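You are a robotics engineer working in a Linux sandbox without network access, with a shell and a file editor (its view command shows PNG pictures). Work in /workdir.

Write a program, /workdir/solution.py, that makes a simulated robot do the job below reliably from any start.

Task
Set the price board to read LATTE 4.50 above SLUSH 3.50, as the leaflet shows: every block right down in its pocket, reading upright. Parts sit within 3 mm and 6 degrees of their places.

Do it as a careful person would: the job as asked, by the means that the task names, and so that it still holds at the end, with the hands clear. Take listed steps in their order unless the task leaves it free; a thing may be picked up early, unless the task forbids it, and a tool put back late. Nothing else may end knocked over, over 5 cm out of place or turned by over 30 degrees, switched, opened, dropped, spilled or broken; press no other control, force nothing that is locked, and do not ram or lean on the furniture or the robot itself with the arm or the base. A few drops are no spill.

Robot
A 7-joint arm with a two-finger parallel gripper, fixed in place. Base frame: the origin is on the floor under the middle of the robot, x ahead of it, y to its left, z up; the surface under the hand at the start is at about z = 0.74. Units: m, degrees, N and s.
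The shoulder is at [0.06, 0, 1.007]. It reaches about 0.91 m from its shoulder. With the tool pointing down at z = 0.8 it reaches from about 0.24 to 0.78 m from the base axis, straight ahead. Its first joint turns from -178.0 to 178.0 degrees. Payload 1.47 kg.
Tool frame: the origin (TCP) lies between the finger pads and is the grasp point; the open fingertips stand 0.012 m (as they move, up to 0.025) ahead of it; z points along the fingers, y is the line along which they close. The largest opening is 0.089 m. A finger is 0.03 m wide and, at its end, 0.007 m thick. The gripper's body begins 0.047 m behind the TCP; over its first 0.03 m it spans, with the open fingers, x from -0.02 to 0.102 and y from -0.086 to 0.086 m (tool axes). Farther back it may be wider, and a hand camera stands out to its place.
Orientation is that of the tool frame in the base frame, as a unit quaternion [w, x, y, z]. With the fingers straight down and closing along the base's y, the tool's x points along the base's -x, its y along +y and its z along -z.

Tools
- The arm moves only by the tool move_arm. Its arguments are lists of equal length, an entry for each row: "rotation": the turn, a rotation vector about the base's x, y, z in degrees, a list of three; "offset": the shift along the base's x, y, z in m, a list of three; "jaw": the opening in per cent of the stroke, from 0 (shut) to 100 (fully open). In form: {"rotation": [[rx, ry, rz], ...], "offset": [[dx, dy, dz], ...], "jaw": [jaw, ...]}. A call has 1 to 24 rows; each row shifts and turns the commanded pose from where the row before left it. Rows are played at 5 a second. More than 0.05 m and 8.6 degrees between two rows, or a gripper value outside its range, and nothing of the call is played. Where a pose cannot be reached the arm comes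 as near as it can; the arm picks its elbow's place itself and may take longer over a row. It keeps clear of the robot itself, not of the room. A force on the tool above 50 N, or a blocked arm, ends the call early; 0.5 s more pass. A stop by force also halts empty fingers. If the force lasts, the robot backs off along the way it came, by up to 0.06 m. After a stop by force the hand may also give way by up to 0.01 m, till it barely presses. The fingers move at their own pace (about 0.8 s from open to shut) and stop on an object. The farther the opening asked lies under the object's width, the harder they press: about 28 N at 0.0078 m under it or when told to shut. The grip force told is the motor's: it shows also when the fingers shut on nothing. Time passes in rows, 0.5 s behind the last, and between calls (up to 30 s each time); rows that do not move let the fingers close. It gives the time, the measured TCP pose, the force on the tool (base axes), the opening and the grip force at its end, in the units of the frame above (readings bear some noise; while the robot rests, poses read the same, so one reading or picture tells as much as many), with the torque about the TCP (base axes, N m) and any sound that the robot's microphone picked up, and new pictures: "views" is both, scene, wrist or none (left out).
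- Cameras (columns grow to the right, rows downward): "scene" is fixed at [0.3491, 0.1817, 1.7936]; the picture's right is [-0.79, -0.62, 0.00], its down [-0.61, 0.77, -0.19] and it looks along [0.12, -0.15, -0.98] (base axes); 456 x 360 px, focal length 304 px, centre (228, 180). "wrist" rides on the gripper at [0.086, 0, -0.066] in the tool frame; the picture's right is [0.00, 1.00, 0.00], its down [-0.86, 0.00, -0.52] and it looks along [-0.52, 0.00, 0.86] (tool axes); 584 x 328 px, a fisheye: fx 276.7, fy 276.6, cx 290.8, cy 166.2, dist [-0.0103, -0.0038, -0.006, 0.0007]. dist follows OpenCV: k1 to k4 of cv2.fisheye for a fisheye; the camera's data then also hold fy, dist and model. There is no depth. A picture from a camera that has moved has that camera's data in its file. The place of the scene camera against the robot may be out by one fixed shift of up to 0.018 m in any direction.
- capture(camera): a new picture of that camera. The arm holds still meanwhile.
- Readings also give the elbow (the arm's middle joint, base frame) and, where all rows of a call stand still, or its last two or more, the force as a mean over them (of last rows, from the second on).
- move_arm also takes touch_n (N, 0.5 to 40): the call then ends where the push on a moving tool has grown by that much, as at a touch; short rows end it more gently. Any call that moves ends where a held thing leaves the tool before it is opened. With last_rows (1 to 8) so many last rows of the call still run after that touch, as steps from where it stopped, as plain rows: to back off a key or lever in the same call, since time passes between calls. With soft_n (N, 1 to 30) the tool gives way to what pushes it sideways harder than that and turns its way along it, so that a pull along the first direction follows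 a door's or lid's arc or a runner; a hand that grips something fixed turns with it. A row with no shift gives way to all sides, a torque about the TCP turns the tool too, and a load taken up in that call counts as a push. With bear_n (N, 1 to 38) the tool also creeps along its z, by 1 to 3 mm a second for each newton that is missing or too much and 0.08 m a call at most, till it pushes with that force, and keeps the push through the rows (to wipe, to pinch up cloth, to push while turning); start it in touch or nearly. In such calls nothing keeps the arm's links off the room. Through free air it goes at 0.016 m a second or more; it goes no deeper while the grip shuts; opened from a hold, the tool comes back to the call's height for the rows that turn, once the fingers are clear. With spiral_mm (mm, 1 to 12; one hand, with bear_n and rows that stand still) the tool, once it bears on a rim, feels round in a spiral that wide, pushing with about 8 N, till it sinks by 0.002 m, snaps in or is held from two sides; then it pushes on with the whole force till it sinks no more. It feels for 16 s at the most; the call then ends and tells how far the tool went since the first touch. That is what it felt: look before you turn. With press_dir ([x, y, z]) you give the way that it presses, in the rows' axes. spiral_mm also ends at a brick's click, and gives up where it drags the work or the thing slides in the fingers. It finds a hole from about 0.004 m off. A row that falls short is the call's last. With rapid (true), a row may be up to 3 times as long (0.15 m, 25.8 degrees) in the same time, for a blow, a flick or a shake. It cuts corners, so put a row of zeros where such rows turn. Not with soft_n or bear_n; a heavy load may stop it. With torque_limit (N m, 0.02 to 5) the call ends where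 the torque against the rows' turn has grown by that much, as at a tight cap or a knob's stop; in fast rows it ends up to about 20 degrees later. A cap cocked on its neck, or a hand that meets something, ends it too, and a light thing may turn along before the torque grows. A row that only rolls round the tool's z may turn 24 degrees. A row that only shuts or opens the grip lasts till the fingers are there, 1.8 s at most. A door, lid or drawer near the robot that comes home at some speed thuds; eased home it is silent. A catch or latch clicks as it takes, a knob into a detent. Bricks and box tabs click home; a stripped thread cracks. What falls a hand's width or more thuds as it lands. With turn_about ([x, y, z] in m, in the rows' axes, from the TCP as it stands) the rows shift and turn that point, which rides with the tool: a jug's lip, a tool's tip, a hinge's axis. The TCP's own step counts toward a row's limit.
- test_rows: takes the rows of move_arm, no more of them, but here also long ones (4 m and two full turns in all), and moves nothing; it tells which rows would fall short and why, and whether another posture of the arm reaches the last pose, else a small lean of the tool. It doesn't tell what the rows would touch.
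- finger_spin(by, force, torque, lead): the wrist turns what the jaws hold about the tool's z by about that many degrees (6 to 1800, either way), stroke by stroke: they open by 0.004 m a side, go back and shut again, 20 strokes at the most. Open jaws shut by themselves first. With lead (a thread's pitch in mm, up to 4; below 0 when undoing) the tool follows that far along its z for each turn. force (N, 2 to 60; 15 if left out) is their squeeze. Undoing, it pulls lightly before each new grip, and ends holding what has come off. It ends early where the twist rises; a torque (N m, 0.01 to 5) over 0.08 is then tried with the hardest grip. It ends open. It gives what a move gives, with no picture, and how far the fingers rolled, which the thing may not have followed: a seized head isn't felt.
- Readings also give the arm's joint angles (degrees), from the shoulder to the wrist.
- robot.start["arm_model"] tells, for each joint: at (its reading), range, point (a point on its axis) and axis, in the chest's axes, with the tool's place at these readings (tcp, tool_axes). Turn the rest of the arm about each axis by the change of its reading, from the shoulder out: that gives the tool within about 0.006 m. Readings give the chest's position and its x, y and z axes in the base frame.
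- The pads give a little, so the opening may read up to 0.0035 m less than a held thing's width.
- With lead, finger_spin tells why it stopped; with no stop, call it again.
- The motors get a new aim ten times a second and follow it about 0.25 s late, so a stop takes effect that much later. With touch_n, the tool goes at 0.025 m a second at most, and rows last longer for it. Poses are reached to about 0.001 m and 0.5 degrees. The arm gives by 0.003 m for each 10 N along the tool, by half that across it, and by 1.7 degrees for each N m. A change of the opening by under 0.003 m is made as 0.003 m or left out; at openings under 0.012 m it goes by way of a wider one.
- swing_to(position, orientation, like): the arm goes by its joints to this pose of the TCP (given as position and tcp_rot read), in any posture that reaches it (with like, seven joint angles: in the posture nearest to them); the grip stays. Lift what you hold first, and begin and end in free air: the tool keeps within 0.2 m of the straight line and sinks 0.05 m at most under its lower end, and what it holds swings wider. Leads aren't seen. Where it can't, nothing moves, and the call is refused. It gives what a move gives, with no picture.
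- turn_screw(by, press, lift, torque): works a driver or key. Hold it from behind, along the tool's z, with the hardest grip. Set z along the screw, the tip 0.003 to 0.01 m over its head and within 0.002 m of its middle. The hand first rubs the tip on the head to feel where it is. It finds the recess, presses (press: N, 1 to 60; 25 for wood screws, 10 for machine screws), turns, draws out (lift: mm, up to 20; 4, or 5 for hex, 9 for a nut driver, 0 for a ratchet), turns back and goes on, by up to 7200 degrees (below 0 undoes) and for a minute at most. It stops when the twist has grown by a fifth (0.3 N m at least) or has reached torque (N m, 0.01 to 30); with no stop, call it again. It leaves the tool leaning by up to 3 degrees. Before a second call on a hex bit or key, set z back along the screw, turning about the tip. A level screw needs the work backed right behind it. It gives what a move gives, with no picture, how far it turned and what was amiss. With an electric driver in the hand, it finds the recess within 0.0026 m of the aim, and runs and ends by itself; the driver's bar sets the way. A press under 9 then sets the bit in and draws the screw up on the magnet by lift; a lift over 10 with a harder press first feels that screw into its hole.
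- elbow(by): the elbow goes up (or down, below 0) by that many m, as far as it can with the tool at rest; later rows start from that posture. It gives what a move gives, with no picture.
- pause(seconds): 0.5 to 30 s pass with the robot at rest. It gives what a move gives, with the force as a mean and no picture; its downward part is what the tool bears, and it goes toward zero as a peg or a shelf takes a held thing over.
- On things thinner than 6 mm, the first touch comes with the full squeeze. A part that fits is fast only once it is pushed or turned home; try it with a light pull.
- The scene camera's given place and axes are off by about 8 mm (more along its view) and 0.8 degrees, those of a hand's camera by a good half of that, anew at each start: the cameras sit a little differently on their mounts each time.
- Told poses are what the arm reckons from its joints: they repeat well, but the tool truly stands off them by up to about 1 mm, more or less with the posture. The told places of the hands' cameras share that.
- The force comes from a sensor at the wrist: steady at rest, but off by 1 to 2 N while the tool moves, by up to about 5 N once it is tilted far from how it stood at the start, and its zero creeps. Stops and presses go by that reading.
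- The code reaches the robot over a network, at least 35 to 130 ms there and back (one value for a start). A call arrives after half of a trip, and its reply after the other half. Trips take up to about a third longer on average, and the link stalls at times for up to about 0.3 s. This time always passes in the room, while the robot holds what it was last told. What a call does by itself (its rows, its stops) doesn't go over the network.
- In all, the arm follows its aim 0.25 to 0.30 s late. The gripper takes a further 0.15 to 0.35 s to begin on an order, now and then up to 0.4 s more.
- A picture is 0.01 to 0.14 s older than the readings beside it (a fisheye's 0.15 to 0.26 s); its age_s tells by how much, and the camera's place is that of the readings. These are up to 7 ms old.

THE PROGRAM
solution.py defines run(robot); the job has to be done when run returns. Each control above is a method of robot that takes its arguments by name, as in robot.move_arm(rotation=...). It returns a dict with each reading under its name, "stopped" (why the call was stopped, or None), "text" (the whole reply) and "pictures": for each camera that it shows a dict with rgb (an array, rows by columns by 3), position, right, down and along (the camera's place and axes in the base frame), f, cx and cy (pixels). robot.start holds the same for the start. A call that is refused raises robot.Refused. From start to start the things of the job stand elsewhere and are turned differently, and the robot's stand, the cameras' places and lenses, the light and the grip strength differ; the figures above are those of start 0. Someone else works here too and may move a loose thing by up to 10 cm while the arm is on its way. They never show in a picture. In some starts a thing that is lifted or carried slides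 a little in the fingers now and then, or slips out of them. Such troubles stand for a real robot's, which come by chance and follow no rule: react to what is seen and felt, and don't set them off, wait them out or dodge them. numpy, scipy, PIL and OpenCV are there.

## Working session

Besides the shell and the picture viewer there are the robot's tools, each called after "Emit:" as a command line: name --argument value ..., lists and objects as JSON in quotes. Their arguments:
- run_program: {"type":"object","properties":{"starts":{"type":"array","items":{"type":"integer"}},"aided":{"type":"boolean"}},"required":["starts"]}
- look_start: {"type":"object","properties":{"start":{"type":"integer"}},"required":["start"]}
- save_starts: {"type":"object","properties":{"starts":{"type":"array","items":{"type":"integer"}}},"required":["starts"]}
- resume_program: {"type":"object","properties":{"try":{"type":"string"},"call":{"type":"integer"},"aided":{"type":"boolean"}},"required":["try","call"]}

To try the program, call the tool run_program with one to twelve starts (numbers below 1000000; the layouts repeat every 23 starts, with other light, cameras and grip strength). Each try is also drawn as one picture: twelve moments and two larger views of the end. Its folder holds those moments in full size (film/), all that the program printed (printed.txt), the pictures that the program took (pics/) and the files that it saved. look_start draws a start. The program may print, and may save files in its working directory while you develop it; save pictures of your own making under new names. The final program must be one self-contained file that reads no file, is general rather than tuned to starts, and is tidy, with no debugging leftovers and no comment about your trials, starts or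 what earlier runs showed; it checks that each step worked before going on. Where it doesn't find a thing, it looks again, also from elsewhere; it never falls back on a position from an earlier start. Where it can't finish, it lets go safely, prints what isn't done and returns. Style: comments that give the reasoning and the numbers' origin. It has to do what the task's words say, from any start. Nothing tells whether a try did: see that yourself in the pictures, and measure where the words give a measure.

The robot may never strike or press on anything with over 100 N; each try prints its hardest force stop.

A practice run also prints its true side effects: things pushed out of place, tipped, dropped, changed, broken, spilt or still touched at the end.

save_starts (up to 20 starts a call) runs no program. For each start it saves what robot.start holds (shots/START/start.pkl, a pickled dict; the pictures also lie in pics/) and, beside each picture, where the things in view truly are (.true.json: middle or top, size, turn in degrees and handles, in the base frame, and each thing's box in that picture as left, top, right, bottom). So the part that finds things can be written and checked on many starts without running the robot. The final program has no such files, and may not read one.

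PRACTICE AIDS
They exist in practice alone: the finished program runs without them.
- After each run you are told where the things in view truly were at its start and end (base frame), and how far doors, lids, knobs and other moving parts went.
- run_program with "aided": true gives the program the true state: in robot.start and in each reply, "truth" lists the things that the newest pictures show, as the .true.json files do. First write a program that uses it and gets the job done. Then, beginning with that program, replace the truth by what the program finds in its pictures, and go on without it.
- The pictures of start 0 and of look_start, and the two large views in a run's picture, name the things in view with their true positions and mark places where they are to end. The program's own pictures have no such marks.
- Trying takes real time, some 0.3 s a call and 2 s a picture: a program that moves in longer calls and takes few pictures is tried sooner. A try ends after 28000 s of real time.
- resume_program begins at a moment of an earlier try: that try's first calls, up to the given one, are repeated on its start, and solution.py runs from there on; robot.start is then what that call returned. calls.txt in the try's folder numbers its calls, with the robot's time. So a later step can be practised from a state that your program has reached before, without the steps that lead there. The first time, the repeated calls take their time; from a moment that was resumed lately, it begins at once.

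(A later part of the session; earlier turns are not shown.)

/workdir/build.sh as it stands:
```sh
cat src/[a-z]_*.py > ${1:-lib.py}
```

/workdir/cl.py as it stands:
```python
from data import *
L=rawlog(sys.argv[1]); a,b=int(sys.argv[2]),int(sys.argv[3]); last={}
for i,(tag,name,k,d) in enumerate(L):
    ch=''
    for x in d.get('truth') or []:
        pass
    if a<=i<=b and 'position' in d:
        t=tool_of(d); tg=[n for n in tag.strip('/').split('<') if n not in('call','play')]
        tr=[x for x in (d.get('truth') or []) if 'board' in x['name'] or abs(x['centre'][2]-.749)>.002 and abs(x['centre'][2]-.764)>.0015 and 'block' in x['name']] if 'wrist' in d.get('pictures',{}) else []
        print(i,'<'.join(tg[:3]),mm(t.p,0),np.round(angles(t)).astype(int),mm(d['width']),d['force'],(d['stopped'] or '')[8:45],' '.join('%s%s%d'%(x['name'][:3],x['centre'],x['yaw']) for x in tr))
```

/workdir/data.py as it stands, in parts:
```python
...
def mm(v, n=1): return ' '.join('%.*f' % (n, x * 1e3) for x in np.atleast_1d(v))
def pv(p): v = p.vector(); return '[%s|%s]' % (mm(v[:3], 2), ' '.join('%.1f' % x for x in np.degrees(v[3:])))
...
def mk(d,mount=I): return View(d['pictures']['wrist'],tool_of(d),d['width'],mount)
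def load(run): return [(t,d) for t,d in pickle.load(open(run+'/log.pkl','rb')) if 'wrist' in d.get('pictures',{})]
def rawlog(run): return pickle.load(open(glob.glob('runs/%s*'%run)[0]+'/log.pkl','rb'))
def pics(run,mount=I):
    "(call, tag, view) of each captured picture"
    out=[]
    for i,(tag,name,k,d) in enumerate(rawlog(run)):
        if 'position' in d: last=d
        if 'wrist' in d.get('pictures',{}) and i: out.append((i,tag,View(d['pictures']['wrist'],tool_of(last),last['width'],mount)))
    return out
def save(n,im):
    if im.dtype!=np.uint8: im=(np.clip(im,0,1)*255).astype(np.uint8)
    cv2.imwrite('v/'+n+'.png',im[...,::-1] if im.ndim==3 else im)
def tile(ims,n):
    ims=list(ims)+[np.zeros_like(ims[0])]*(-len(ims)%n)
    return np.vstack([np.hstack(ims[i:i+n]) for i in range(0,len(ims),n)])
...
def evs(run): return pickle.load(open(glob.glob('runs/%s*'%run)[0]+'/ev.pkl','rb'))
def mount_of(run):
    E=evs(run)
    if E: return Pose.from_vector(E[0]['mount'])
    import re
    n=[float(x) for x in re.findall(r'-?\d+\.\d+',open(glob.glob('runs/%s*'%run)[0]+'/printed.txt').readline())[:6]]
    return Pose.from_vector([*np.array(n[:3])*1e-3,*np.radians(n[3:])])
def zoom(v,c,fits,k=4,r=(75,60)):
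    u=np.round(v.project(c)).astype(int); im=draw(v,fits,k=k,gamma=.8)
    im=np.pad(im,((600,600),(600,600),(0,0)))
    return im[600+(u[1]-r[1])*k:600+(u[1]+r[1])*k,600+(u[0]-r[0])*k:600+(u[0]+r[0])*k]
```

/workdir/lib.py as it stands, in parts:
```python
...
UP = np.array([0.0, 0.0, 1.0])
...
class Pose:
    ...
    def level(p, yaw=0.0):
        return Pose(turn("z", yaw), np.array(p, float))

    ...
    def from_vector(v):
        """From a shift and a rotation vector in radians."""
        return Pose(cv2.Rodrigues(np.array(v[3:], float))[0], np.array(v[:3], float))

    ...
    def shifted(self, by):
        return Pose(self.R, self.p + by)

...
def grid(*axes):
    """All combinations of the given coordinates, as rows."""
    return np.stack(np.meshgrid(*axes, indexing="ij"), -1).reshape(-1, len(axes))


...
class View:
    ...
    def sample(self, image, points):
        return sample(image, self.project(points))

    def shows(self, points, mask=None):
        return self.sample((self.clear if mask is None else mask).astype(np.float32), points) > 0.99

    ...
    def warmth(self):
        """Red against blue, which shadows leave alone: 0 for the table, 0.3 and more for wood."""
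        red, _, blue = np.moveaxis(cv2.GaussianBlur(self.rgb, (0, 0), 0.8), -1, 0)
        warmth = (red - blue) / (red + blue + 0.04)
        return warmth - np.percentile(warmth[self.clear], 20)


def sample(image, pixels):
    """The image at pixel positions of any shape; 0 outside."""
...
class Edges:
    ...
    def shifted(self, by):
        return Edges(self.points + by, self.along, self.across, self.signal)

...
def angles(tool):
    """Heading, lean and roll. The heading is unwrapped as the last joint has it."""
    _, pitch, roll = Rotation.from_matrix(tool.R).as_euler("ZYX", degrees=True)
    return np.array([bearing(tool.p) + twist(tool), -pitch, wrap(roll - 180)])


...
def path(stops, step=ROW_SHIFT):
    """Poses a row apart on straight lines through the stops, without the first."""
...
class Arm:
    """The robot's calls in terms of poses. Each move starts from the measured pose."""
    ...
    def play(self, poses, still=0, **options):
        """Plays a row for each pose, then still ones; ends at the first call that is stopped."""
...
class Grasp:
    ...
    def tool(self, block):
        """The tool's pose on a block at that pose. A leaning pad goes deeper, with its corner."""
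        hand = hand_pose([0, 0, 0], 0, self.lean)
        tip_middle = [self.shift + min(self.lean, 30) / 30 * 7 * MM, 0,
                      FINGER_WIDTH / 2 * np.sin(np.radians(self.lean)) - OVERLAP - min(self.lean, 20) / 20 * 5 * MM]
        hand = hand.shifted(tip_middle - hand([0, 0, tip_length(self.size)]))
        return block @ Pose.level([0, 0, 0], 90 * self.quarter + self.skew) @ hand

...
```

View /workdir/runs/014_start1/film.png

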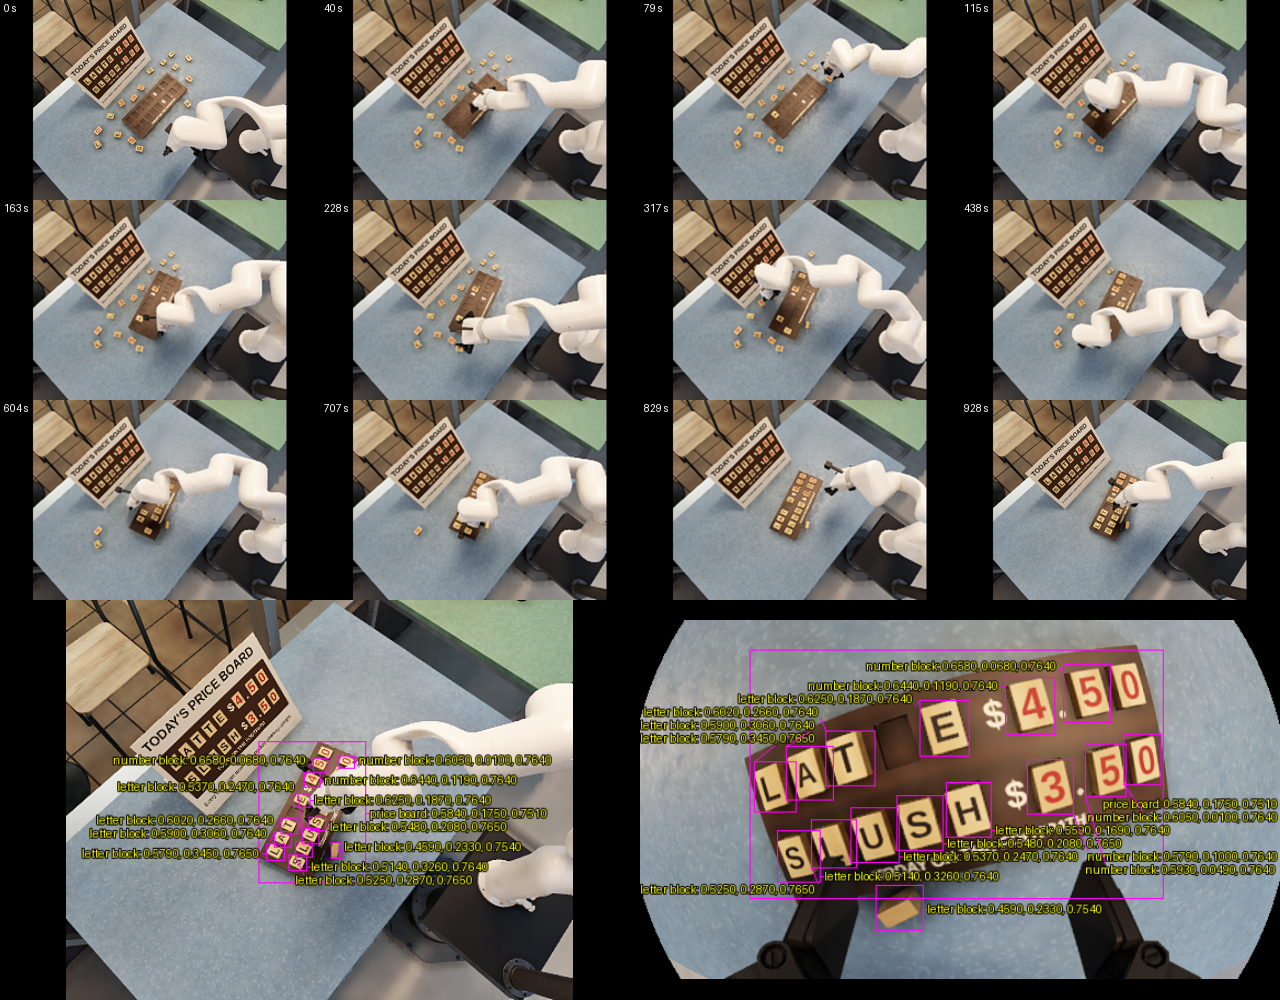

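```bash
cd /workdir && python cl.py 014_start1 60 112; cat runs/014_start1/printed.txt; nproc; free -g
```

```text
60 look<see_home<see_home 628 113 832 [-90   1   0] 50.0 [-0.3, 0.0, 0.1]  pri[0.588, 0.184, 0.751]-91
61 go<move<look_from 635 -180 817 [-102    0    0] 52.9 [-0.4, 0.1, 0.2]  
62 look<look_from<take 635 -180 817 [-102    0    0] 52.9 [-0.4, 0.1, 0.2]  pri[0.588, 0.184, 0.751]-91
63 feel<take<take 633 -178 771 [-103    0    0] 52.9 [-0.1, -0.1, 0.4]  
64 grip<take<take 633 -178 772 [-103    0    0] 38.1 [-0.4, -0.3, 0.7]  
65 go<rise<take 633 -178 817 [-103    0    0] 38.1 [-0.3, -0.1, 0.2]  
66 go<move<set_block 624 266 831 [-91   0   0] 38.1 [-0.5, 0.0, 0.2]  
67 look<sight<sight 624 266 831 [-91   0   0] 38.1 [-0.4, 0.0, 0.2]  pri[0.588, 0.184, 0.751]-91 let[0.625, 0.265, 0.808]-91
68 feel<set_block<step 621 266 805 [-91  -1   0] 22.4 [-2.3, 0.6, -0.1] in row 1: the held thing left the too 
69 go<rise<take_stock 622 266 870 [-91   0   0] 88.3 [-0.1, -0.4, 0.2]  
70 go<move<look_from 603 256 890 [25 20  0] 88.3 [-0.3, -0.2, 0.6]  
71 look<look_from<take_stock 603 256 890 [25 20  0] 88.3 [-0.3, -0.2, 0.5]  pri[0.588, 0.184, 0.751]-91 let[0.627, 0.266, 0.77]-91
72 go<move<look_from 556 185 911 [ 0 20  0] 88.3 [-0.5, -0.5, 0.0]  
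73 look<look_from<take_stock 556 185 911 [ 0 20  0] 88.3 [-0.6, -0.6, 0.1]  pri[0.588, 0.184, 0.751]-91 let[0.627, 0.266, 0.77]-91
74 go<move<look_from 638 262 838 [-92  -3 -10] 51.6 [-0.5, -0.2, 0.2]  
75 look<look_from<take 638 262 838 [-92  -3 -10] 51.6 [-0.4, -0.3, 0.1]  pri[0.588, 0.184, 0.751]-91 let[0.627, 0.266, 0.77]-91
76 go<move<look_from 640 271 837 [82 -2 11] 51.6 [0.1, -0.1, -0.3]  
77 go<move<look_from 641 271 837 [89 -2 11] 51.6 [0.0, -0.1, -0.2]  
78 look<look_from<take 641 271 837 [89 -2 11] 51.6 [0.1, 0.0, -0.1]  pri[0.588, 0.184, 0.751]-91 let[0.627, 0.266, 0.77]-91
79 go<move<look_from 641 264 840 [-85  -3 -11] 51.6 [0.3, -0.4, 0.2]  
80 go<move<look_from 641 263 839 [-92  -3 -11] 51.6 [0.7, -0.1, 0.0]  
81 look<look_from<take 641 263 839 [-92  -3 -12] 51.6 [0.6, -0.2, 0.0]  pri[0.588, 0.184, 0.751]-91 let[0.627, 0.266, 0.77]-91
82 go<take<take 640 269 837 [-91   2 -12] 51.6 [-0.2, -0.2, 0.1]  
83 feel<take<take 632 268 793 [-91   2 -12] 51.6 [0.0, -0.3, -0.3]  
84 grip<take<take 632 268 793 [-91   2 -12] 38.1 [-2.2, 0.2, 1.1]  
85 go<rise<take 632 268 838 [-91   2 -12] 38.1 [0.3, -0.1, -6.6]  
86 go<move<set_block 623 266 831 [-91   0   0] 38.1 [0.1, 0.3, -5.8]  
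87 look<sight<sight 623 266 831 [-91   0   0] 38.1 [0.3, 0.2, -5.7]  pri[0.59, 0.185, 0.775]-93 let[0.631, 0.306, 0.801]-93 let[0.624, 0.265, 0.807]-91 num[0.622, 0.113, 0.8]-93
88 go<rise<recover 623 266 851 [-91   0   0] 38.1 [0.1, 0.4, -6.0]  
89 go<move<put_aside 472 247 817 [31  0  0] 38.1 [0.4, -0.3, 0.1]  
90 feel<put_aside<recover 472 247 795 [31  0  0] 38.1 [-0.3, -0.4, 1.6] in row 2: the force on the tool chang 
91 grip<let_go<let_go 472 247 795 [31  0  0] 50.0 [-0.1, 0.0, 0.7]  
92 go<rise<let_go 472 247 840 [31  0  0] 50.0 [-0.3, -0.3, 0.5]  
93 go<rise<take_stock 472 247 869 [31  0  0] 88.8 [0.0, -0.2, -0.1]  
94 go<move<look_from 471 247 890 [31 20  0] 88.8 [-0.1, -0.3, 0.5]  
95 look<look_from<take_stock 472 248 890 [31 20  0] 88.8 [-0.3, -0.3, 0.6]  pri[0.589, 0.177, 0.751]-74 let[0.459, 0.233, 0.754]32
96 go<move<look_from 558 183 910 [ 0 20  0] 88.8 [-0.4, -0.2, 0.4]  
97 look<look_from<take_stock 558 183 910 [ 0 20  0] 88.8 [-0.5, -0.2, 0.3]  pri[0.589, 0.177, 0.751]-74 let[0.459, 0.233, 0.754]32
98 go<survey<take_stock 356 298 970 [45 25  0] 88.8 [0.1, -0.6, 0.8]  
99 look<survey<take_stock 356 298 970 [45 25  0] 88.8 [0.1, -0.5, 0.8]  pri[0.589, 0.177, 0.751]-74 let[0.459, 0.233, 0.754]32
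100 go<survey<take_stock 479 36 968 [ 5 25  0] 88.8 [-0.4, -0.3, 0.6]  
101 look<survey<take_stock 479 36 969 [ 5 25  0] 88.8 [-0.4, -0.3, 0.6]  pri[0.589, 0.177, 0.751]-74 let[0.459, 0.233, 0.754]32
102 go<survey<take_stock 404 -241 969 [-35  25   0] 88.8 [-0.3, -0.3, 0.2]  
103 look<survey<take_stock 404 -241 969 [-35  25   0] 88.8 [-0.4, -0.3, 0.3]  pri[0.589, 0.177, 0.751]-74 let[0.459, 0.233, 0.754]32
104 go<survey<take_stock 562 -290 969 [-30  42   0] 88.8 [-0.4, -0.6, 0.6]  
105 look<survey<take_stock 562 -290 969 [-30  42   0] 88.8 [-0.4, -0.7, 0.7]  pri[0.589, 0.177, 0.751]-74 let[0.459, 0.233, 0.754]32
106 go<survey<take_stock 638 50 970 [ 5 42  0] 88.8 [-0.2, -0.7, 0.7]  
107 look<survey<take_stock 638 51 970 [ 5 42  0] 88.8 [-0.3, -0.6, 0.9]  pri[0.589, 0.177, 0.751]-74 let[0.459, 0.233, 0.754]32
108 go<survey<take_stock 504 372 970 [40 42  0] 88.8 [-0.4, 0.2, 0.5]  
109 look<survey<take_stock 504 372 969 [40 42  0] 88.8 [-0.3, 0.2, 0.6]  pri[0.589, 0.177, 0.751]-74 let[0.459, 0.233, 0.754]32
110 go<move<look_from 558 176 911 [ 0 20  0] 88.8 [-0.3, -0.2, 0.5]  
111 look<look_from<take_stock 558 176 911 [ 0 20  0] 88.8 [-0.4, -0.2, 0.5]  pri[0.589, 0.177, 0.751]-74 let[0.459, 0.233, 0.754]32
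112 go<move<look_from 464 244 817 [19  0  0] 56.7 [0.0, -0.1, 0.3]  
ready 27 [-0.56 0.97 -1.88|-0.1 -0.1 -0.1] [0.8 2.  0.5 1.2 1. ] 739.3 16 [] [804.00 184.00 739.30|0.0 0.0 -88.0]

27 A  g-1.9(0.1 0.2) ok 
44 4  g-2.3(-0.5 0.4) ok 
61 T  the block didn't come to rest on the board

74 T replan 
76 T replan 
79 T  the board isn't where it was
the T isn't where it was

143 S  g-1.2(-0.2 0.4) ok 
159 0  g-2.8(-0.4 -0.0) ok 
175 5  g-1.4(-0.4 0.8) ok 
192 T  g-2.6(-0.0 0.5) ok 
207 H  g-1.2(-0.1 0.6) press ok 
231 S  g-2.8(-0.0 0.1) ok 
249 5  g-2.8(-0.6 0.3) ok 
266 U aside q1 l0 k0 
275 U  g-2.0(0.2 0.5) ok 
292 E aside q1 l10 k0 
301 E  g-2.2(0.2 0.6) ok 
317 3 aside q1 l20 k0 
326 3  SLID [-0.52 -0.25 -2.57|-0.3 0.1 -0.3] g-2.6(-0.2 0.6) ok 
341 L aside q1 l20 k0 
350 L  SLID [-0.44 -0.44 -3.15|-0.1 -1.2 -0.1] g-1.5(-0.1 0.8) ok 
367 L aside q2 l40 k0 
376 L  g0.1(-0.5 0.5) SLID [-3.16 0.15 0.34|0.1 2.3 -0.2] g1.7(-0.2 0.2) g-0.2(-0.6 0.1) g1.7(-0.3 0.6) press press NOTHOME 
420 L  g-2.2(-0.4 -0.1) ok 
439 0 aside q2 l50 k0 
448 0 replan 
451 0  g-0.7(0.5 0.5) press ok no block is in sight and reach
the T isn't where it was
the T isn't where it was

filled 15
2
               total        used        free      shared  buff/cache   available
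Mem:               3           0           3           0           0           3
Swap:              0           0           0
```

```bash
cd /workdir && python cl.py 014_start1 376 438 | cut -c1-200; python - <<'E'
from data import *
for e in evs('014_start1'):
    if 376<=e['call']<=438:
        print(e['call'],e['kind'],pv(Pose.from_vector(e['board'])),pv(Pose.from_vector(e['held'])) if 'held' in e else '', mm(e['off'][:3]) if 'off' in e else '', np.round(np.degrees(e['off'][3:]),1) if 'off' in e else '')
P={i:v for i,t,v in pics('014_start1',mount_of('014_start1'))}
ims=[zoom(P[i],np.array([.627,.266,.775]),[],k=3,r=(70,55)) for i in (71,73,75,78,81)]+[zoom(P[i],np.array([.459,.233,.754]),[],k=3,r=(70,55)) for i in (95,97,111,113)]
save('a',tile(ims,3))
E
```

```text
376 go<move<look_from 557 464 816 [43  0  0] 52.9 [-0.2, -0.4, 0.7]  
377 look<look_from<take 557 463 816 [43  0  0] 52.9 [-0.1, -0.4, 0.5]  pri[0.586, 0.176, 0.751]-74 let[0.459, 0.233, 0.754]32
378 feel<take<take 557 464 772 [42  0  0] 52.9 [-0.2, -0.3, 0.3]  
379 grip<take<take 557 464 772 [42  0  0] 38.1 [-0.2, -0.3, 0.6]  
380 go<rise<take 557 464 817 [42  0  0] 38.1 [-0.5, -0.3, -0.1]  
381 go<move<set_block 533 291 831 [105   0   0] 38.1 [0.0, -0.4, -0.2]  
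382 look<sight<sight 533 291 831 [105   0   0] 38.1 [0.0, -0.4, 0.0]  pri[0.586, 0.176, 0.751]-74 let[0.459, 0.233, 0.754]32 let[0.534, 0.291, 0.808]-75
383 feel<set_block<step 534 291 794 [106  -1   0] 38.1 [-0.2, -0.6, 1.0] in row 7: the force on the tool chang 
384 look<sight<sight 534 291 794 [106  -1   0] 38.1 [-0.2, -0.3, 0.5]  pri[0.586, 0.176, 0.751]-74 let[0.459, 0.233, 0.754]32 let[0.535, 0.291, 0.771]-74
385 go<set_block<step 526 286 797 [105   0   0] 38.1 [-0.1, -0.4, 0.2]  
386 go<set_block<step 526 288 797 [106  -1   0] 38.1 [-0.3, -0.6, 0.2]  
387 go<set_block<step 526 287 797 [106  -1   0] 38.1 [0.2, -0.3, -0.2]  
388 feel<set_block<step 526 288 794 [105   0   0] 38.1 [0.3, -0.6, 0.1] in row 4: the force on the tool chang 
389 look<sight<sight 526 288 794 [105   0   0] 38.1 [0.3, -0.8, 0.0]  pri[0.586, 0.176, 0.751]-74 let[0.459, 0.233, 0.754]32 let[0.527, 0.288, 0.769]-75
390 go<set_block<step 527 285 797 [106  -3   0] 38.1 [-0.1, -0.7, 0.4]  
391 go<set_block<step 526 285 796 [106  -4   0] 38.1 [-0.2, -0.5, 0.1]  
392 go<set_block<step 526 285 796 [106  -3   0] 38.1 [-0.2, -0.4, 0.0]  
393 feel<set_block<step 527 286 795 [106  -3   0] 38.1 [-0.5, -0.5, 0.6] in row 4: the force on the tool chang 
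394 look<sight<sight 527 285 795 [106  -3   0] 38.1 [-0.3, -0.5, 0.4]  pri[0.586, 0.176, 0.751]-74 let[0.459, 0.233, 0.754]32 let[0.527, 0.285, 0.77]-74
395 go<set_block<step 526 286 798 [105  -1   0] 38.1 [-0.2, -0.1, 0.4]  
396 feel<set_block<step 526 287 795 [106  -1   0] 38.1 [-0.2, 0.1, 0.6] in row 6: the force on the tool chang 
397 look<sight<sight 526 287 795 [106  -2   0] 38.1 [-0.5, 1.1, 0.1]  pri[0.586, 0.176, 0.751]-74 let[0.459, 0.233, 0.754]32 let[0.527, 0.287, 0.77]-74
398 go<set_block<step 527 285 797 [106  -1   0] 38.1 [-0.2, -0.1, 0.1]  
399 go<set_block<step 526 285 797 [106  -1   0] 38.1 [-0.3, -0.4, -0.1]  
400 go<set_block<step 527 286 797 [106  -2   0] 38.1 [-0.4, -0.4, 0.1]  
401 feel<set_block<step 527 286 795 [106  -1   0] 38.1 [-0.4, -0.3, 0.4] in row 3: the force on the tool chang 
402 feel<push<set_block 527 286 795 [106  -1   0] 38.1 [-0.5, -0.6, 1.1] in row 1: the force on the tool chang 
403 grip<let_go<let_go 527 286 795 [106  -1   0] 50.0 [-0.5, -0.4, 0.4]  
404 go<rise<let_go 527 286 840 [106  -2   0] 50.0 [-0.2, -0.5, 0.1]  
405 look<see_home<see_home 527 286 840 [106  -1   0] 50.0 [-0.2, -0.5, 0.1]  pri[0.586, 0.176, 0.751]-74 let[0.459, 0.233, 0.754]32 let[0.528, 0.285, 0.77]-74
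406 grip<press<press 527 286 840 [106  -1   0] 11.9 [-0.5, -0.5, 0.2]  
407 go<press<press 526 287 808 [106   0   0] 11.9 [-0.4, -0.5, 0.6]  
408 feel<press<press 526 287 805 [106   0   0] 11.9 [-0.5, -0.6, 1.2] in row 1: the force on the tool chang 
409 feel<push<press 527 288 805 [106   0   0] 11.9 [-0.7, -0.2, 2.1] in row 1: the force on the tool chang 
410 go<press<press 527 285 839 [106  -1   0] 11.9 [-0.4, -0.4, 0.2]  
411 grip<press<press 527 285 839 [106  -1   0] 50.0 [-0.4, -0.5, 0.2]  
412 look<see_home<see_home 527 285 839 [106  -1   0] 50.0 [-0.4, -0.5, 0.2]  pri[0.586, 0.176, 0.751]-74 let[0.459, 0.233, 0.754]32 let[0.528, 0.286, 0.77]-74
413 grip<press<press 527 285 839 [106  -1   0] 11.9 [-0.3, -0.4, 0.2]  
414 go<press<press 527 287 808 [106   0   0] 11.9 [0.0, -0.4, 0.1]  
415 feel<press<press 527 287 805 [106   0   0] 11.9 [-0.4, -0.7, 0.6] in row 1: the force on the tool chang 
416 feel<push<press 527 288 805 [106   0   0] 11.9 [-1.1, -0.1, 2.3] in row 1: the force on the tool chang 
417 go<press<press 526 285 839 [106  -1   0] 11.9 [-0.2, -0.3, 0.3]  
418 grip<press<press 526 285 839 [106   0   1] 50.0 [-0.2, -0.3, 0.3]  
419 look<see_home<see_home 526 285 839 [106   0   1] 50.0 [-0.3, -0.3, 0.3]  pri[0.586, 0.176, 0.751]-74 let[0.459, 0.233, 0.754]32 let[0.528, 0.286, 0.77]-73
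420 go<move<look_from 526 290 838 [-67   4  -1] 52.9 [-0.1, -0.2, 0.4]  
421 go<move<look_from 526 290 839 [-74   4  -1] 52.9 [-0.3, -0.6, 0.0]  
422 look<look_from<take 526 290 839 [-74   4  -1] 52.9 [-0.3, -0.5, 0.1]  pri[0.586, 0.176, 0.751]-74 let[0.459, 0.233, 0.754]32 let[0.528, 0.286, 0.77]-73
423 go<take<take 524 296 838 [-74   8   0] 52.9 [-0.4, -0.3, 0.3]  
424 feel<take<take 526 288 793 [-74   9   0] 52.9 [-0.1, -0.6, 0.2]  
425 grip<take<take 526 288 793 [-74   9   0] 38.1 [0.4, -0.4, 0.6]  
426 go<rise<take 525 289 838 [-74   9   0] 38.1 [-0.4, -0.5, 0.0]  
427 go<move<set_block 536 290 832 [-75   0   0] 38.1 [-0.2, -0.5, 0.0]  
428 look<sight<sight 536 290 832 [-75   0   0] 38.1 [-0.2, -0.7, 0.0]  pri[0.585, 0.176, 0.751]-74 let[0.459, 0.233, 0.754]32 let[0.536, 0.291, 0.808]-75
429 feel<set_block<step 534 289 795 [-74   1   0] 38.1 [-0.5, -0.6, 0.8] in row 6: the force on the tool chang 
430 look<sight<sight 534 289 795 [-74   1   0] 38.1 [-0.3, -0.6, 0.5]  pri[0.585, 0.176, 0.751]-74 let[0.459, 0.233, 0.754]32 let[0.534, 0.289, 0.771]-74
431 go<set_block<step 525 287 799 [-74   0   0] 38.1 [-0.1, -0.2, 0.2]  
432 go<set_block<step 526 287 798 [-74   0   0] 38.1 [-0.1, -0.2, 0.3]  
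433 go<set_block<step 527 286 798 [-74   0   0] 38.1 [-0.2, -0.3, -0.1]  
434 feel<set_block<step 526 287 793 [-75   0   0] 38.1 [-0.8, -0.4, 0.5] in row 6: the force on the tool chang 
435 feel<push<set_block 524 286 787 [-74   0   1] 38.1 [-0.3, 1.0, -1.1] in row 1: the force on the tool chang 
436 grip<let_go<let_go 525 286 788 [-74   0   0] 50.0 [-0.3, -0.7, 0.3]  
437 go<rise<let_go 524 286 833 [-74   0   0] 50.0 [-0.1, -0.1, 0.1]  
438 look<see_home<see_home 524 286 833 [-74   0   0] 50.0 [0.0, -0.1, 0.0]  pri[0.585, 0.175, 0.751]-74 let[0.459, 0.233, 0.754]32
382 sight [584.48 175.69 762.10|-0.1 0.2 -74.6] [-0.28 0.31 14.58|0.4 -179.3 -0.3]  
384 sight [584.38 175.65 762.71|-0.2 0.0 -74.6] [0.41 0.68 13.30|0.6 -179.4 -0.3]  
388 touch [584.38 175.65 762.71|-0.2 0.0 -74.6]  -0.5 0.5 7.1 [ 0.2  0.3 -0.4]
389 sight [584.16 176.02 762.95|-0.3 -0.0 -74.7] [3.57 0.85 12.93|0.8 -177.1 -0.1]  
393 touch [584.16 176.02 762.95|-0.3 -0.0 -74.7]  -0.2 0.2 8.6 [-0.3 -0.   0.1]
394 sight [583.74 176.18 763.27|-0.3 -0.1 -74.8] [2.50 0.43 14.02|0.9 -178.9 -0.2]  
396 touch [583.74 176.18 763.27|-0.3 -0.1 -74.8]  -0.6 0.1 6.8 [-0.1  0.   0.2]
397 sight [584.61 175.99 763.45|-0.3 -0.4 -74.6] [2.97 0.82 13.10|1.0 -179.0 0.0]  
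401 touch [584.61 175.99 763.45|-0.3 -0.4 -74.6]  -0.3 0.6 8.7 [ 0.   0.2 -0.2]
419 nothome [584.50 175.67 761.90|-0.2 0.3 -74.6]   
428 sight [583.08 175.73 761.47|-0.2 0.0 -74.4] [-0.91 0.70 15.05|180.0 0.2 0.9]  
430 sight [583.12 176.06 761.70|-0.0 0.2 -74.4] [-1.46 0.53 15.18|180.0 0.3 0.6]  
434 touch [583.12 176.06 761.70|-0.0 0.2 -74.4]  -0.4 -0.1 4.8 [ 0.3  0.2 -0.4]
438 home [582.87 175.54 761.72|-0.2 0.2 -74.2]   
```

View /workdir/v/a.png

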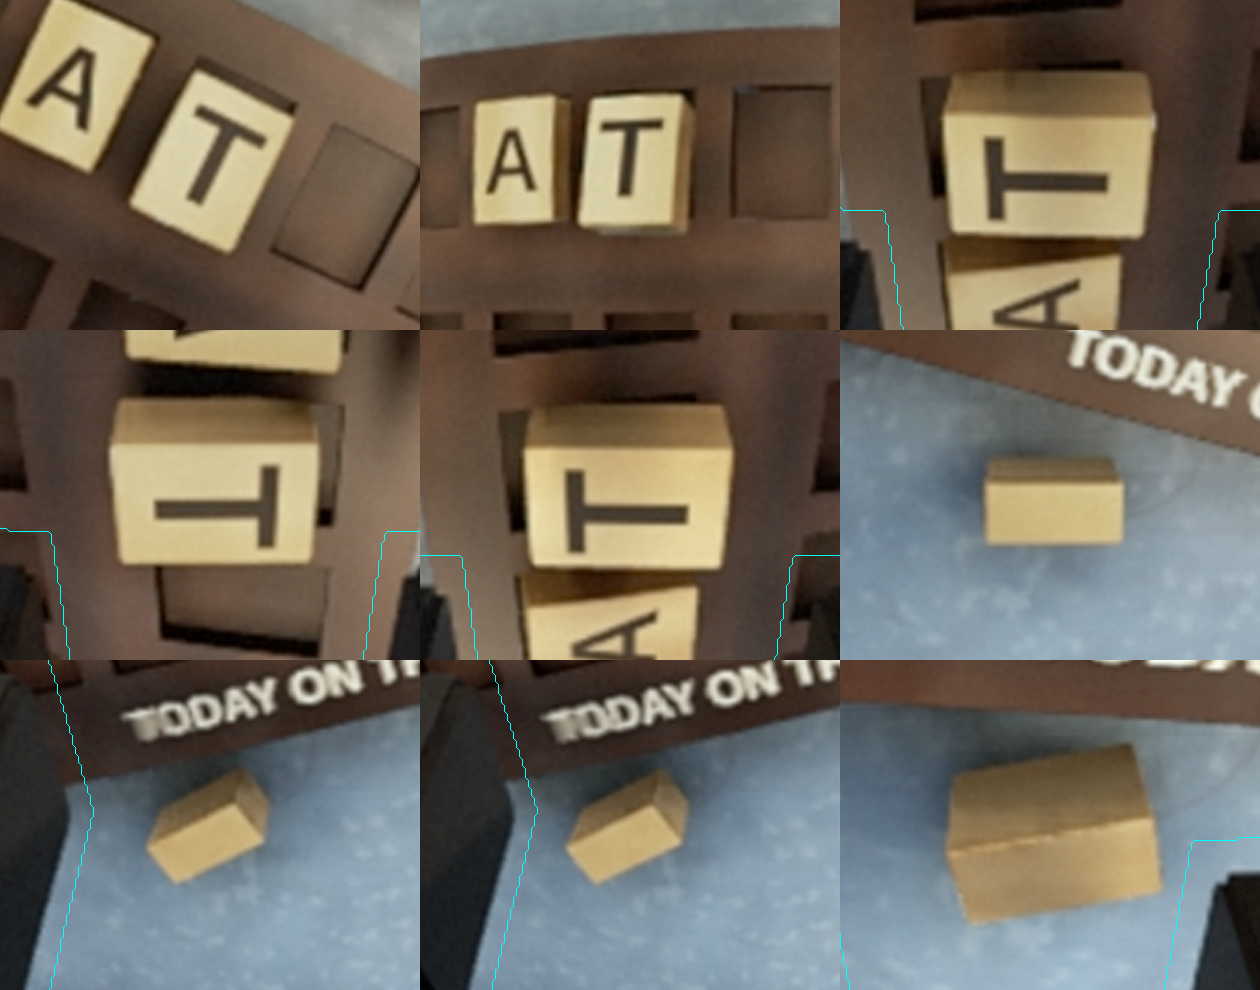

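```bash
cd /workdir && python - <<'E'
from data import *
import json
print(json.load(open('shots/3/pics/000_wrist.true.json'))['things'][:2])
L=rawlog('014_start1')
print([x for x in L[97][3]['truth'] if abs(x['centre'][2]-.754)<.001], L[68][3]['stopped'], L[68][3]['text'][:600])
for i in range(23):
    d=pickle.load(open(f'shots/{i}/start.pkl','rb')); v=mk(d)
    T=json.load(open(f'shots/{i}/pics/000_wrist.true.json'))['things']
    r,g,b=np.moveaxis(cv2.GaussianBlur(v.rgb,(0,0),.8),-1,0); y=(g-b)/(g+b+.04); w=v.warmth()
    tab=v.clear&(w<.03)&(g>.3)
    out=[np.median(y[tab]),np.median(g[tab])]
    bd=[x for x in T if 'board' in x['name']]
    if bd:
        B=Pose.level(np.add(bd[0]['centre'],[0,0,.011]),bd[0]['yaw']); p=B(grid(np.arange(-.17,.02,.004),np.arange(-.05,.06,.004),[0.])); p=p[v.shows(p)]
        if len(p): out+=list(np.percentile(v.sample(y,p),[5,50,98]))+list(np.percentile(v.sample(g,p),[50,98]))
    vals=[]
    for x in T:
        if 'block' in x['name']:
            p=Pose.level(np.add(x['centre'],[0,0,.009]),x['yaw'])(grid(np.arange(-.01,.0101,.002),np.arange(-.014,.0141,.002),[0.]))
            if v.shows(p).all():
                G=v.sample(g,p); k=G>np.percentile(G,60); vals.append((np.median(v.sample(y,p)[k]),np.median(G[k])))
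    print(i,np.round(out,2),np.round(np.percentile(vals,[0,50],axis=0).T.ravel(),2) if vals else '')
E
```

```text
[{'name': 'price board', 'centre': [0.585, 0.105, 0.751], 'size': [0.39, 0.16, 0.022], 'yaw': -95.0, 'tilt': 0, 'foot_top_z': [0.74, 0.762], 'box': [167, 145, 394, 232]}, {'name': 'letter block', 'centre': [0.751, 0.297, 0.749], 'size': [0.028, 0.038, 0.018], 'yaw': -126.0, 'tilt': 0, 'foot_top_z': [0.74, 0.758], 'box': [355, 240, 378, 260]}]
[{'name': 'letter block', 'centre': [0.459, 0.233, 0.754], 'size': [0.028, 0.038, 0.018], 'yaw': 32.0, 'tilt': 90, 'foot_top_z': [0.74, 0.768]}] stopped in row 1: the held thing left the tool; the commanded pose is now the measured one t: 117.4
position: [0.6212, 0.266, 0.8054]
tcp_rot: [0.003, -0.702, 0.712, 0.004]
force: [-2.3, 0.6, -0.1]
torque: [-0.02, 0.01, 0.01]
width: 0.0224
gripper_force: 1.3
joint angles: [22.3, 39.4, 3.7, 88.4, -2.2, 52.1, 117.3]
elbow: [0.268, 0.0891, 1.2003]
joints allow a turn about the tool's z of: [80.0, -320.0]
chest position: [-0.0, 0.0001, 1.0071]
chest axes: [[1.0, 0.0, 0.0001], [0.0, 1.0, 0.0], [-0.0001, 0.0, 1.0]]
stopped in row 1: the held thing left the tool; the commanded pose is now the measured one
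0 [-0.01  0.64  0.13  0.17  0.24  0.19  0.29] [0.07 0.13 0.61 0.7 ]
1 [-0.03  0.72  0.04  0.06  0.13  0.35  0.49] [0.06 0.1  0.76 0.86]
2 [-0.03  0.85  0.03  0.06  0.12  0.4   0.53] [0.02 0.07 0.89 0.95]
3 [-0.04  0.53  0.06  0.08  0.13  0.2   0.26] [0.05 0.11 0.52 0.58]
4 [-0.03  0.72  0.04  0.08  0.1   0.31  0.43] [0.04 0.08 0.74 0.79]
5 [-0.01  0.85  0.09  0.13  0.22  0.29  0.45] [0.05 0.07 0.8  0.93]
6 [-0.05  0.66  0.09  0.1   0.14  0.31  0.4 ] [0.06 0.12 0.7  0.79]
7 [-0.04  0.64  0.03  0.07  0.11  0.23  0.31] [0.02 0.07 0.61 0.7 ]
8 [-0.01  0.72  0.06  0.08  0.13  0.3   0.4 ] [0.07 0.1  0.75 0.81]
9 [-0.01  0.74  0.05  0.08  0.14  0.33  0.44] [0.07 0.11 0.74 0.81]
10 [-0.02  0.68  0.12  0.14  0.2   0.32  0.5 ] [0.1  0.14 0.59 0.7 ]
11 [-0.03  0.62  0.02  0.06  0.1   0.26  0.35] [0.04 0.1  0.66 0.74]
12 [-0.02  0.76  0.09  0.12  0.17  0.28  0.45] [0.07 0.12 0.73 0.84]
13 [-0.05  0.75  0.04  0.07  0.1   0.28  0.39] [0.08 0.12 0.75 0.83]
14 [-0.04  0.65  0.11  0.14  0.21  0.17  0.24] [0.09 0.15 0.6  0.68]
15 [-0.01  0.82  0.01  0.03  0.08  0.4   0.51] [0.03 0.04 0.76 0.85]
16 [-0.04  0.63  0.03  0.11  0.16  0.21  0.28] [0.03 0.06 0.58 0.68]
17 [-0.03  0.6   0.1   0.11  0.15  0.24  0.38] [0.1  0.14 0.64 0.7 ]
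18 [-0.01  0.65  0.16  0.18  0.28  0.2   0.28] [0.1  0.14 0.65 0.7 ]
19 [-0.04  0.57  0.09  0.13  0.2   0.22  0.3 ] [0.06 0.13 0.6  0.69]
20 [-0.02  0.66  0.09  0.12  0.17  0.24  0.33] [0.1  0.15 0.65 0.74]
21 [-0.06  0.69  0.03  0.04  0.06  0.37  0.52] [0.01 0.05 0.7  0.78]
22 [-0.04  0.71  0.06  0.1   0.15  0.25  0.42] [0.04 0.09 0.72 0.81]
```

```bash
cd /workdir && python - <<'E'
from data import *
ims=[]
def show(v):
    r,g,b=np.moveaxis(cv2.GaussianBlur(v.rgb,(0,0),.8),-1,0)
    y=(g-b)/(g+b+.04); gr=(g)/(r+.02)
    cm=lambda a,lo,hi: cv2.applyColorMap((np.clip((a-lo)/(hi-lo),0,1)*255).astype(np.uint8),cv2.COLORMAP_TURBO)[...,::-1]
    q=(g-b)/(r-b+.03)*(v.warmth()>.12)
    return [cv2.resize(x,None,fx=.72,fy=.72,interpolation=cv2.INTER_AREA) for x in((v.rgb*255).astype(np.uint8),cm(g-b,0,.3),cm(q,0,1))]
P={i:v for i,t,v in pics('014_start1')}
ims+=show(P[75])+show(P[113])
P=pics('014_start6'); ims+=show(P[-8][2])
for s in (18,5):
    try: P=[mk(d) for t,d in load('runs/007_start%d'%s)]
    except Exception as e: P=[v for i,t,v in pics('007_start%d'%s)]
    print(len(P)); ims+=show(P[-3])
save('a',tile(ims,3))
E
```

```text
25
24
```

View /workdir/v/a.png

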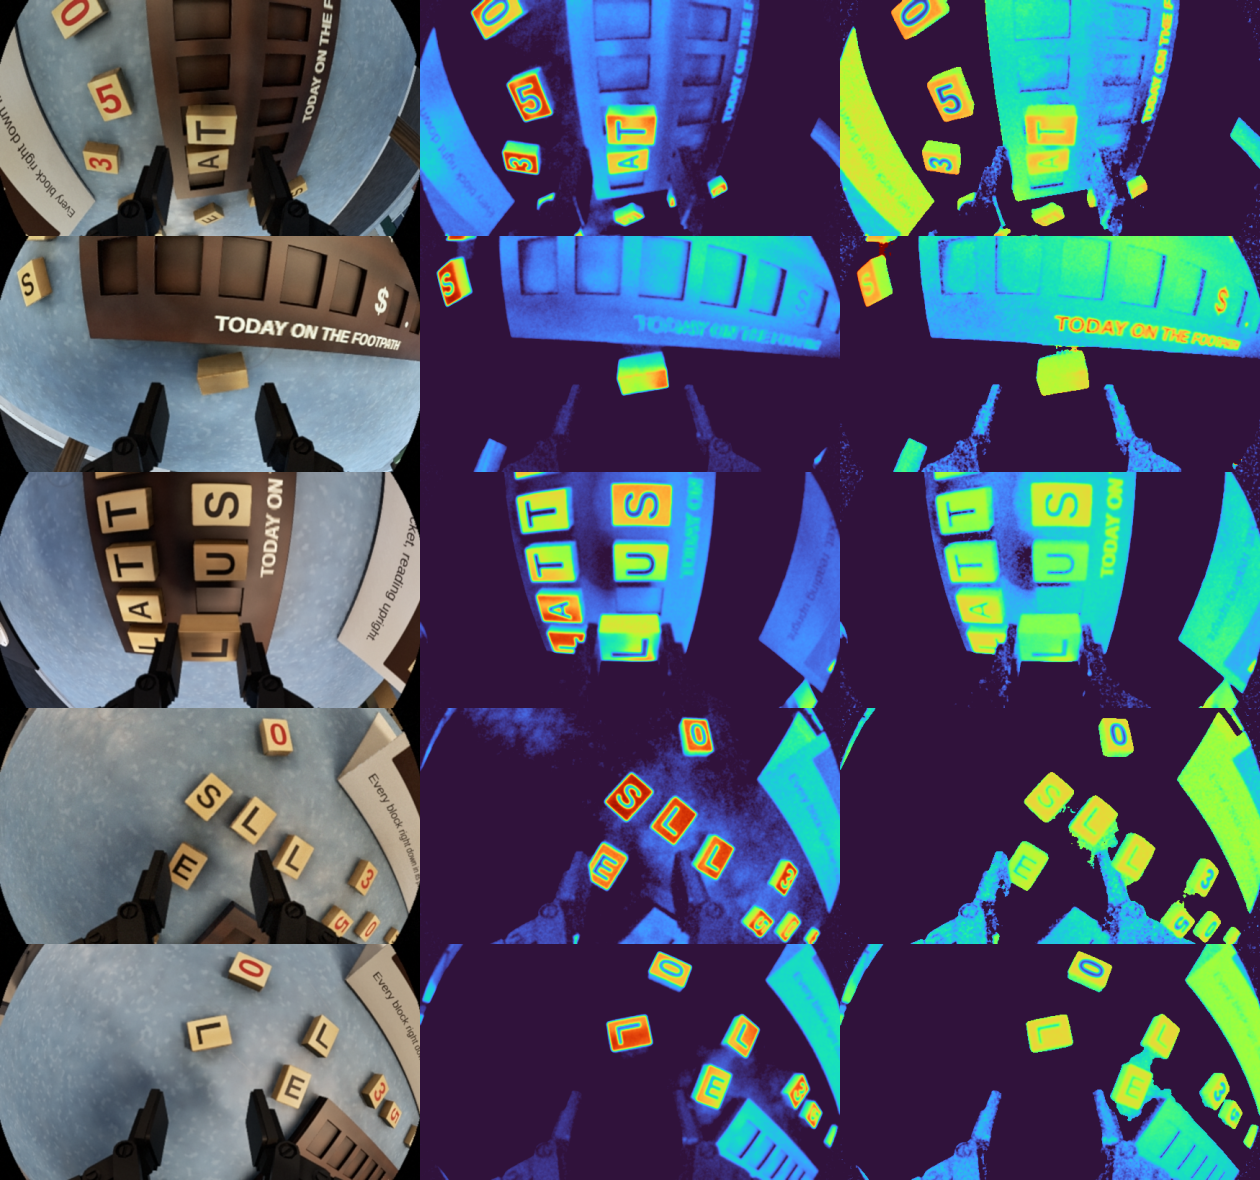

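```bash
cd /workdir && sed -n '80,88p' runs/014_start1/calls.txt | cut -c1-160; cat > exp3.py <<'E'
def run(robot):
    arm = Arm(robot); arm.opening = 0.022
    def rep(tag):
        d = arm.play([], still=3, views='wrist')
        tr = [x for x in d['truth'] if 'board' in x['name'] or x['centre'][2] > .766]
        print(tag, np.round(arm.tool.p*1e3,1), np.round(angles(arm.tool)), d['force'], d['torque'], round(arm.width*1e3,1), [(x['centre'], x['yaw'], x['tilt']) for x in tr])
    rep('start')
    t0 = arm.tool
    arm.play(path([t0, t0.shifted(0.006*UP)], 0.003), still=2); rep('up6')
    t1 = t0.shifted(0.006*UP); c = t1([0,0,0.024])
    def about(axis, a): 
        R = Rotation.from_rotvec(t1.R[:,axis]*np.radians(a)).as_matrix(); return Pose(R@t1.R, c+R@(t1.p-c))
    for axis, a in ((0,8),(0,-8),(0,0),(2,6),(2,-6),(2,0),(1,10),(1,-10),(1,0)):
        arm.play(path([arm.tool, about(axis,a)]), still=1); rep('ax%d %d'%(axis,a))
    arm.play(path([arm.tool, t1.shifted(0.006*UP)]), still=1); rep('up12')
E
sh build.sh; cat lib.py exp3.py > solution.py
```

```text
80 146.1 s move_arm
81 146.9 s move_arm
82 148.2 s move_arm
83 150.6 s move_arm
84 152.0 s move_arm
85 153.4 s move_arm
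86 154.8 s move_arm
87 155.6 s move_arm
88 157.1 s move_arm
```

Emit:
resume_program --try "014_start1" --call 84 --aided true

```text
start 1: the program ran to its end; ended at 180 s after 23 calls; force stops 0; side effects: price block is still touched; picture: runs/015_start1/film.png
truly, at the start (base frame, m): price board middle [0.59, 0.184, 0.751], turned -90.0 degrees; letter block middle [0.734, 0.403, 0.749], turned -62.0 degrees; letter block middle [0.453, 0.061, 0.749], turned -101.0 degrees; letter block middle [0.733, -0.131, 0.749], turned 180.0 degrees; letter block middle [0.633, -0.179, 0.749], turned -103.0 degrees; letter block middle [0.63, 0.45, 0.749], turned -57.0 degrees; number block middle [0.542, -0.068, 0.749], turned -87.0 degrees; number block middle [0.709, 0.239, 0.749], turned -171.0 degrees; number block middle [0.725, 0.506, 0.749], turned -179.0 degrees; letter block middle [0.656, -0.076, 0.749], turned -177.0 degrees; letter block middle [0.674, 0.558, 0.749], turned -106.0 degrees; letter block middle [0.757, 0.046, 0.749], turned -9.0 degrees; letter block middle [0.49, 0.426, 0.749], turned -61.0 degrees; letter block middle [0.734, -0.053, 0.749], turned -176.0 degrees; number block middle [0.743, 0.309, 0.749], turned -106.0 degrees; number block middle [0.55, 0.422, 0.749], turned -89.0 degrees
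truly, at the end (base frame, m): price board middle [0.588, 0.183, 0.751], turned -91.0 degrees; letter block middle [0.734, 0.403, 0.749], turned -62.0 degrees; letter block middle [0.631, 0.306, 0.764], turned -90.0 degrees; letter block middle [0.733, -0.131, 0.749], turned 180.0 degrees; letter block middle [0.628, 0.267, 0.782], turned -92.0 degrees; letter block middle [0.63, 0.45, 0.749], turned -57.0 degrees; number block middle [0.63, 0.112, 0.764], turned -90.0 degrees; number block middle [0.709, 0.239, 0.749], turned -171.0 degrees; number block middle [0.725, 0.506, 0.749], turned -179.0 degrees; letter block middle [0.656, -0.076, 0.749], turned -177.0 degrees; letter block middle [0.674, 0.558, 0.749], turned -106.0 degrees; letter block middle [0.49, 0.426, 0.749], turned -61.0 degrees; letter block middle [0.734, -0.053, 0.749], turned -176.0 degrees; number block middle [0.743, 0.309, 0.749], turned -106.0 degrees; number block middle [0.55, 0.422, 0.749], turned -89.0 degrees; number block middle [0.723, 0.163, 0.749], turned -70.0 degrees
start [631.6 267.4 793.2] [-91.   2. -12.] [-2.2, 0.3, 1.2] [0.0, 0.11, 0.0] 38.1 [([0.588, 0.184, 0.751], -91.0, 0), ([0.628, 0.266, 0.77], -92.0, 12)]
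up6 [632.2 267.2 796.6] [-91.   2. -12.] [-0.4, -1.3, -6.0] [-0.01, -0.03, 0.0] 38.1 [([0.589, 0.184, 0.753], -91.0, 1), ([0.632, 0.306, 0.768], -91.0, 1), ([0.628, 0.266, 0.774], -92.0, 12), ([0.63, 0.112, 0.767], -91.0, 0)]
ax0 8 [628.4 268.1 799.8] [-91.   2.  -5.] [0.2, 0.5, -5.4] [0.04, -0.01, 0.0] 38.1 [([0.589, 0.185, 0.755], -91.0, 3), ([0.632, 0.307, 0.77], -91.0, 3), ([0.627, 0.267, 0.776], -92.0, 4), ([0.629, 0.114, 0.771], -91.0, 3)]
ax0 -8 [635.2 266.6 798.8] [-91.   2. -20.] [-0.6, -1.6, -6.1] [0.01, -0.07, -0.02] 38.1 [([0.588, 0.183, 0.754], -91.0, 1), ([0.631, 0.306, 0.77], -90.0, 1), ([0.627, 0.265, 0.777], -92.0, 20), ([0.629, 0.112, 0.767], -91.0, 1)]
ax0 0 [631.2 267.3 799.2] [-91.   2. -12.] [0.9, 1.1, -5.6] [0.08, -0.03, -0.02] 38.1 [([0.588, 0.184, 0.754], -91.0, 2), ([0.631, 0.307, 0.768], -90.0, 2), ([0.627, 0.266, 0.776], -92.0, 12), ([0.629, 0.113, 0.768], -91.0, 1)]
ax2 6 [631.  267.6 801.4] [-97.   3. -12.] [0.1, -0.3, 0.1] [0.04, 0.01, -0.01] 38.1 [([0.588, 0.183, 0.751], -91.0, 0), ([0.627, 0.266, 0.778], -98.0, 12)]
ax2 -6 [631.8 267.7 799.2] [-86.   1. -12.] [0.1, 0.0, 0.0] [0.0, 0.01, 0.0] 38.1 [([0.588, 0.183, 0.751], -91.0, 0), ([0.628, 0.266, 0.776], -86.0, 12)]
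ax2 0 [632.3 267.3 798.9] [-91.   2. -12.] [0.3, -0.3, 0.1] [0.05, 0.06, -0.01] 38.1 [([0.588, 0.183, 0.751], -91.0, 0), ([0.628, 0.266, 0.776], -92.0, 12)]
ax1 10 [631.1 271.2 798.8] [-89.  12. -12.] [-0.3, 0.0, -0.2] [0.01, -0.03, 0.01] 38.1 [([0.588, 0.183, 0.751], -91.0, 0), ([0.627, 0.266, 0.776], -90.0, 15)]
ax1 -10 [631.5 262.9 799.7] [-93.  -8. -13.] [0.2, 0.0, -0.1] [0.02, 0.03, -0.01] 38.1 [([0.588, 0.183, 0.751], -91.0, 0), ([0.627, 0.266, 0.777], -94.0, 16)]
ax1 0 [631.6 267.3 799.1] [-91.   2. -12.] [0.5, -0.3, 0.0] [0.04, 0.08, -0.01] 38.1 [([0.588, 0.183, 0.751], -91.0, 0), ([0.627, 0.266, 0.776], -92.0, 12)]
up12 [632.  267.8 804.9] [-91.   2. -12.] [0.2, 0.0, 0.2] [0.0, 0.01, 0.0] 38.1 [([0.588, 0.183, 0.751], -91.0, 0), ([0.628, 0.267, 0.782], -92.0, 12)]
```

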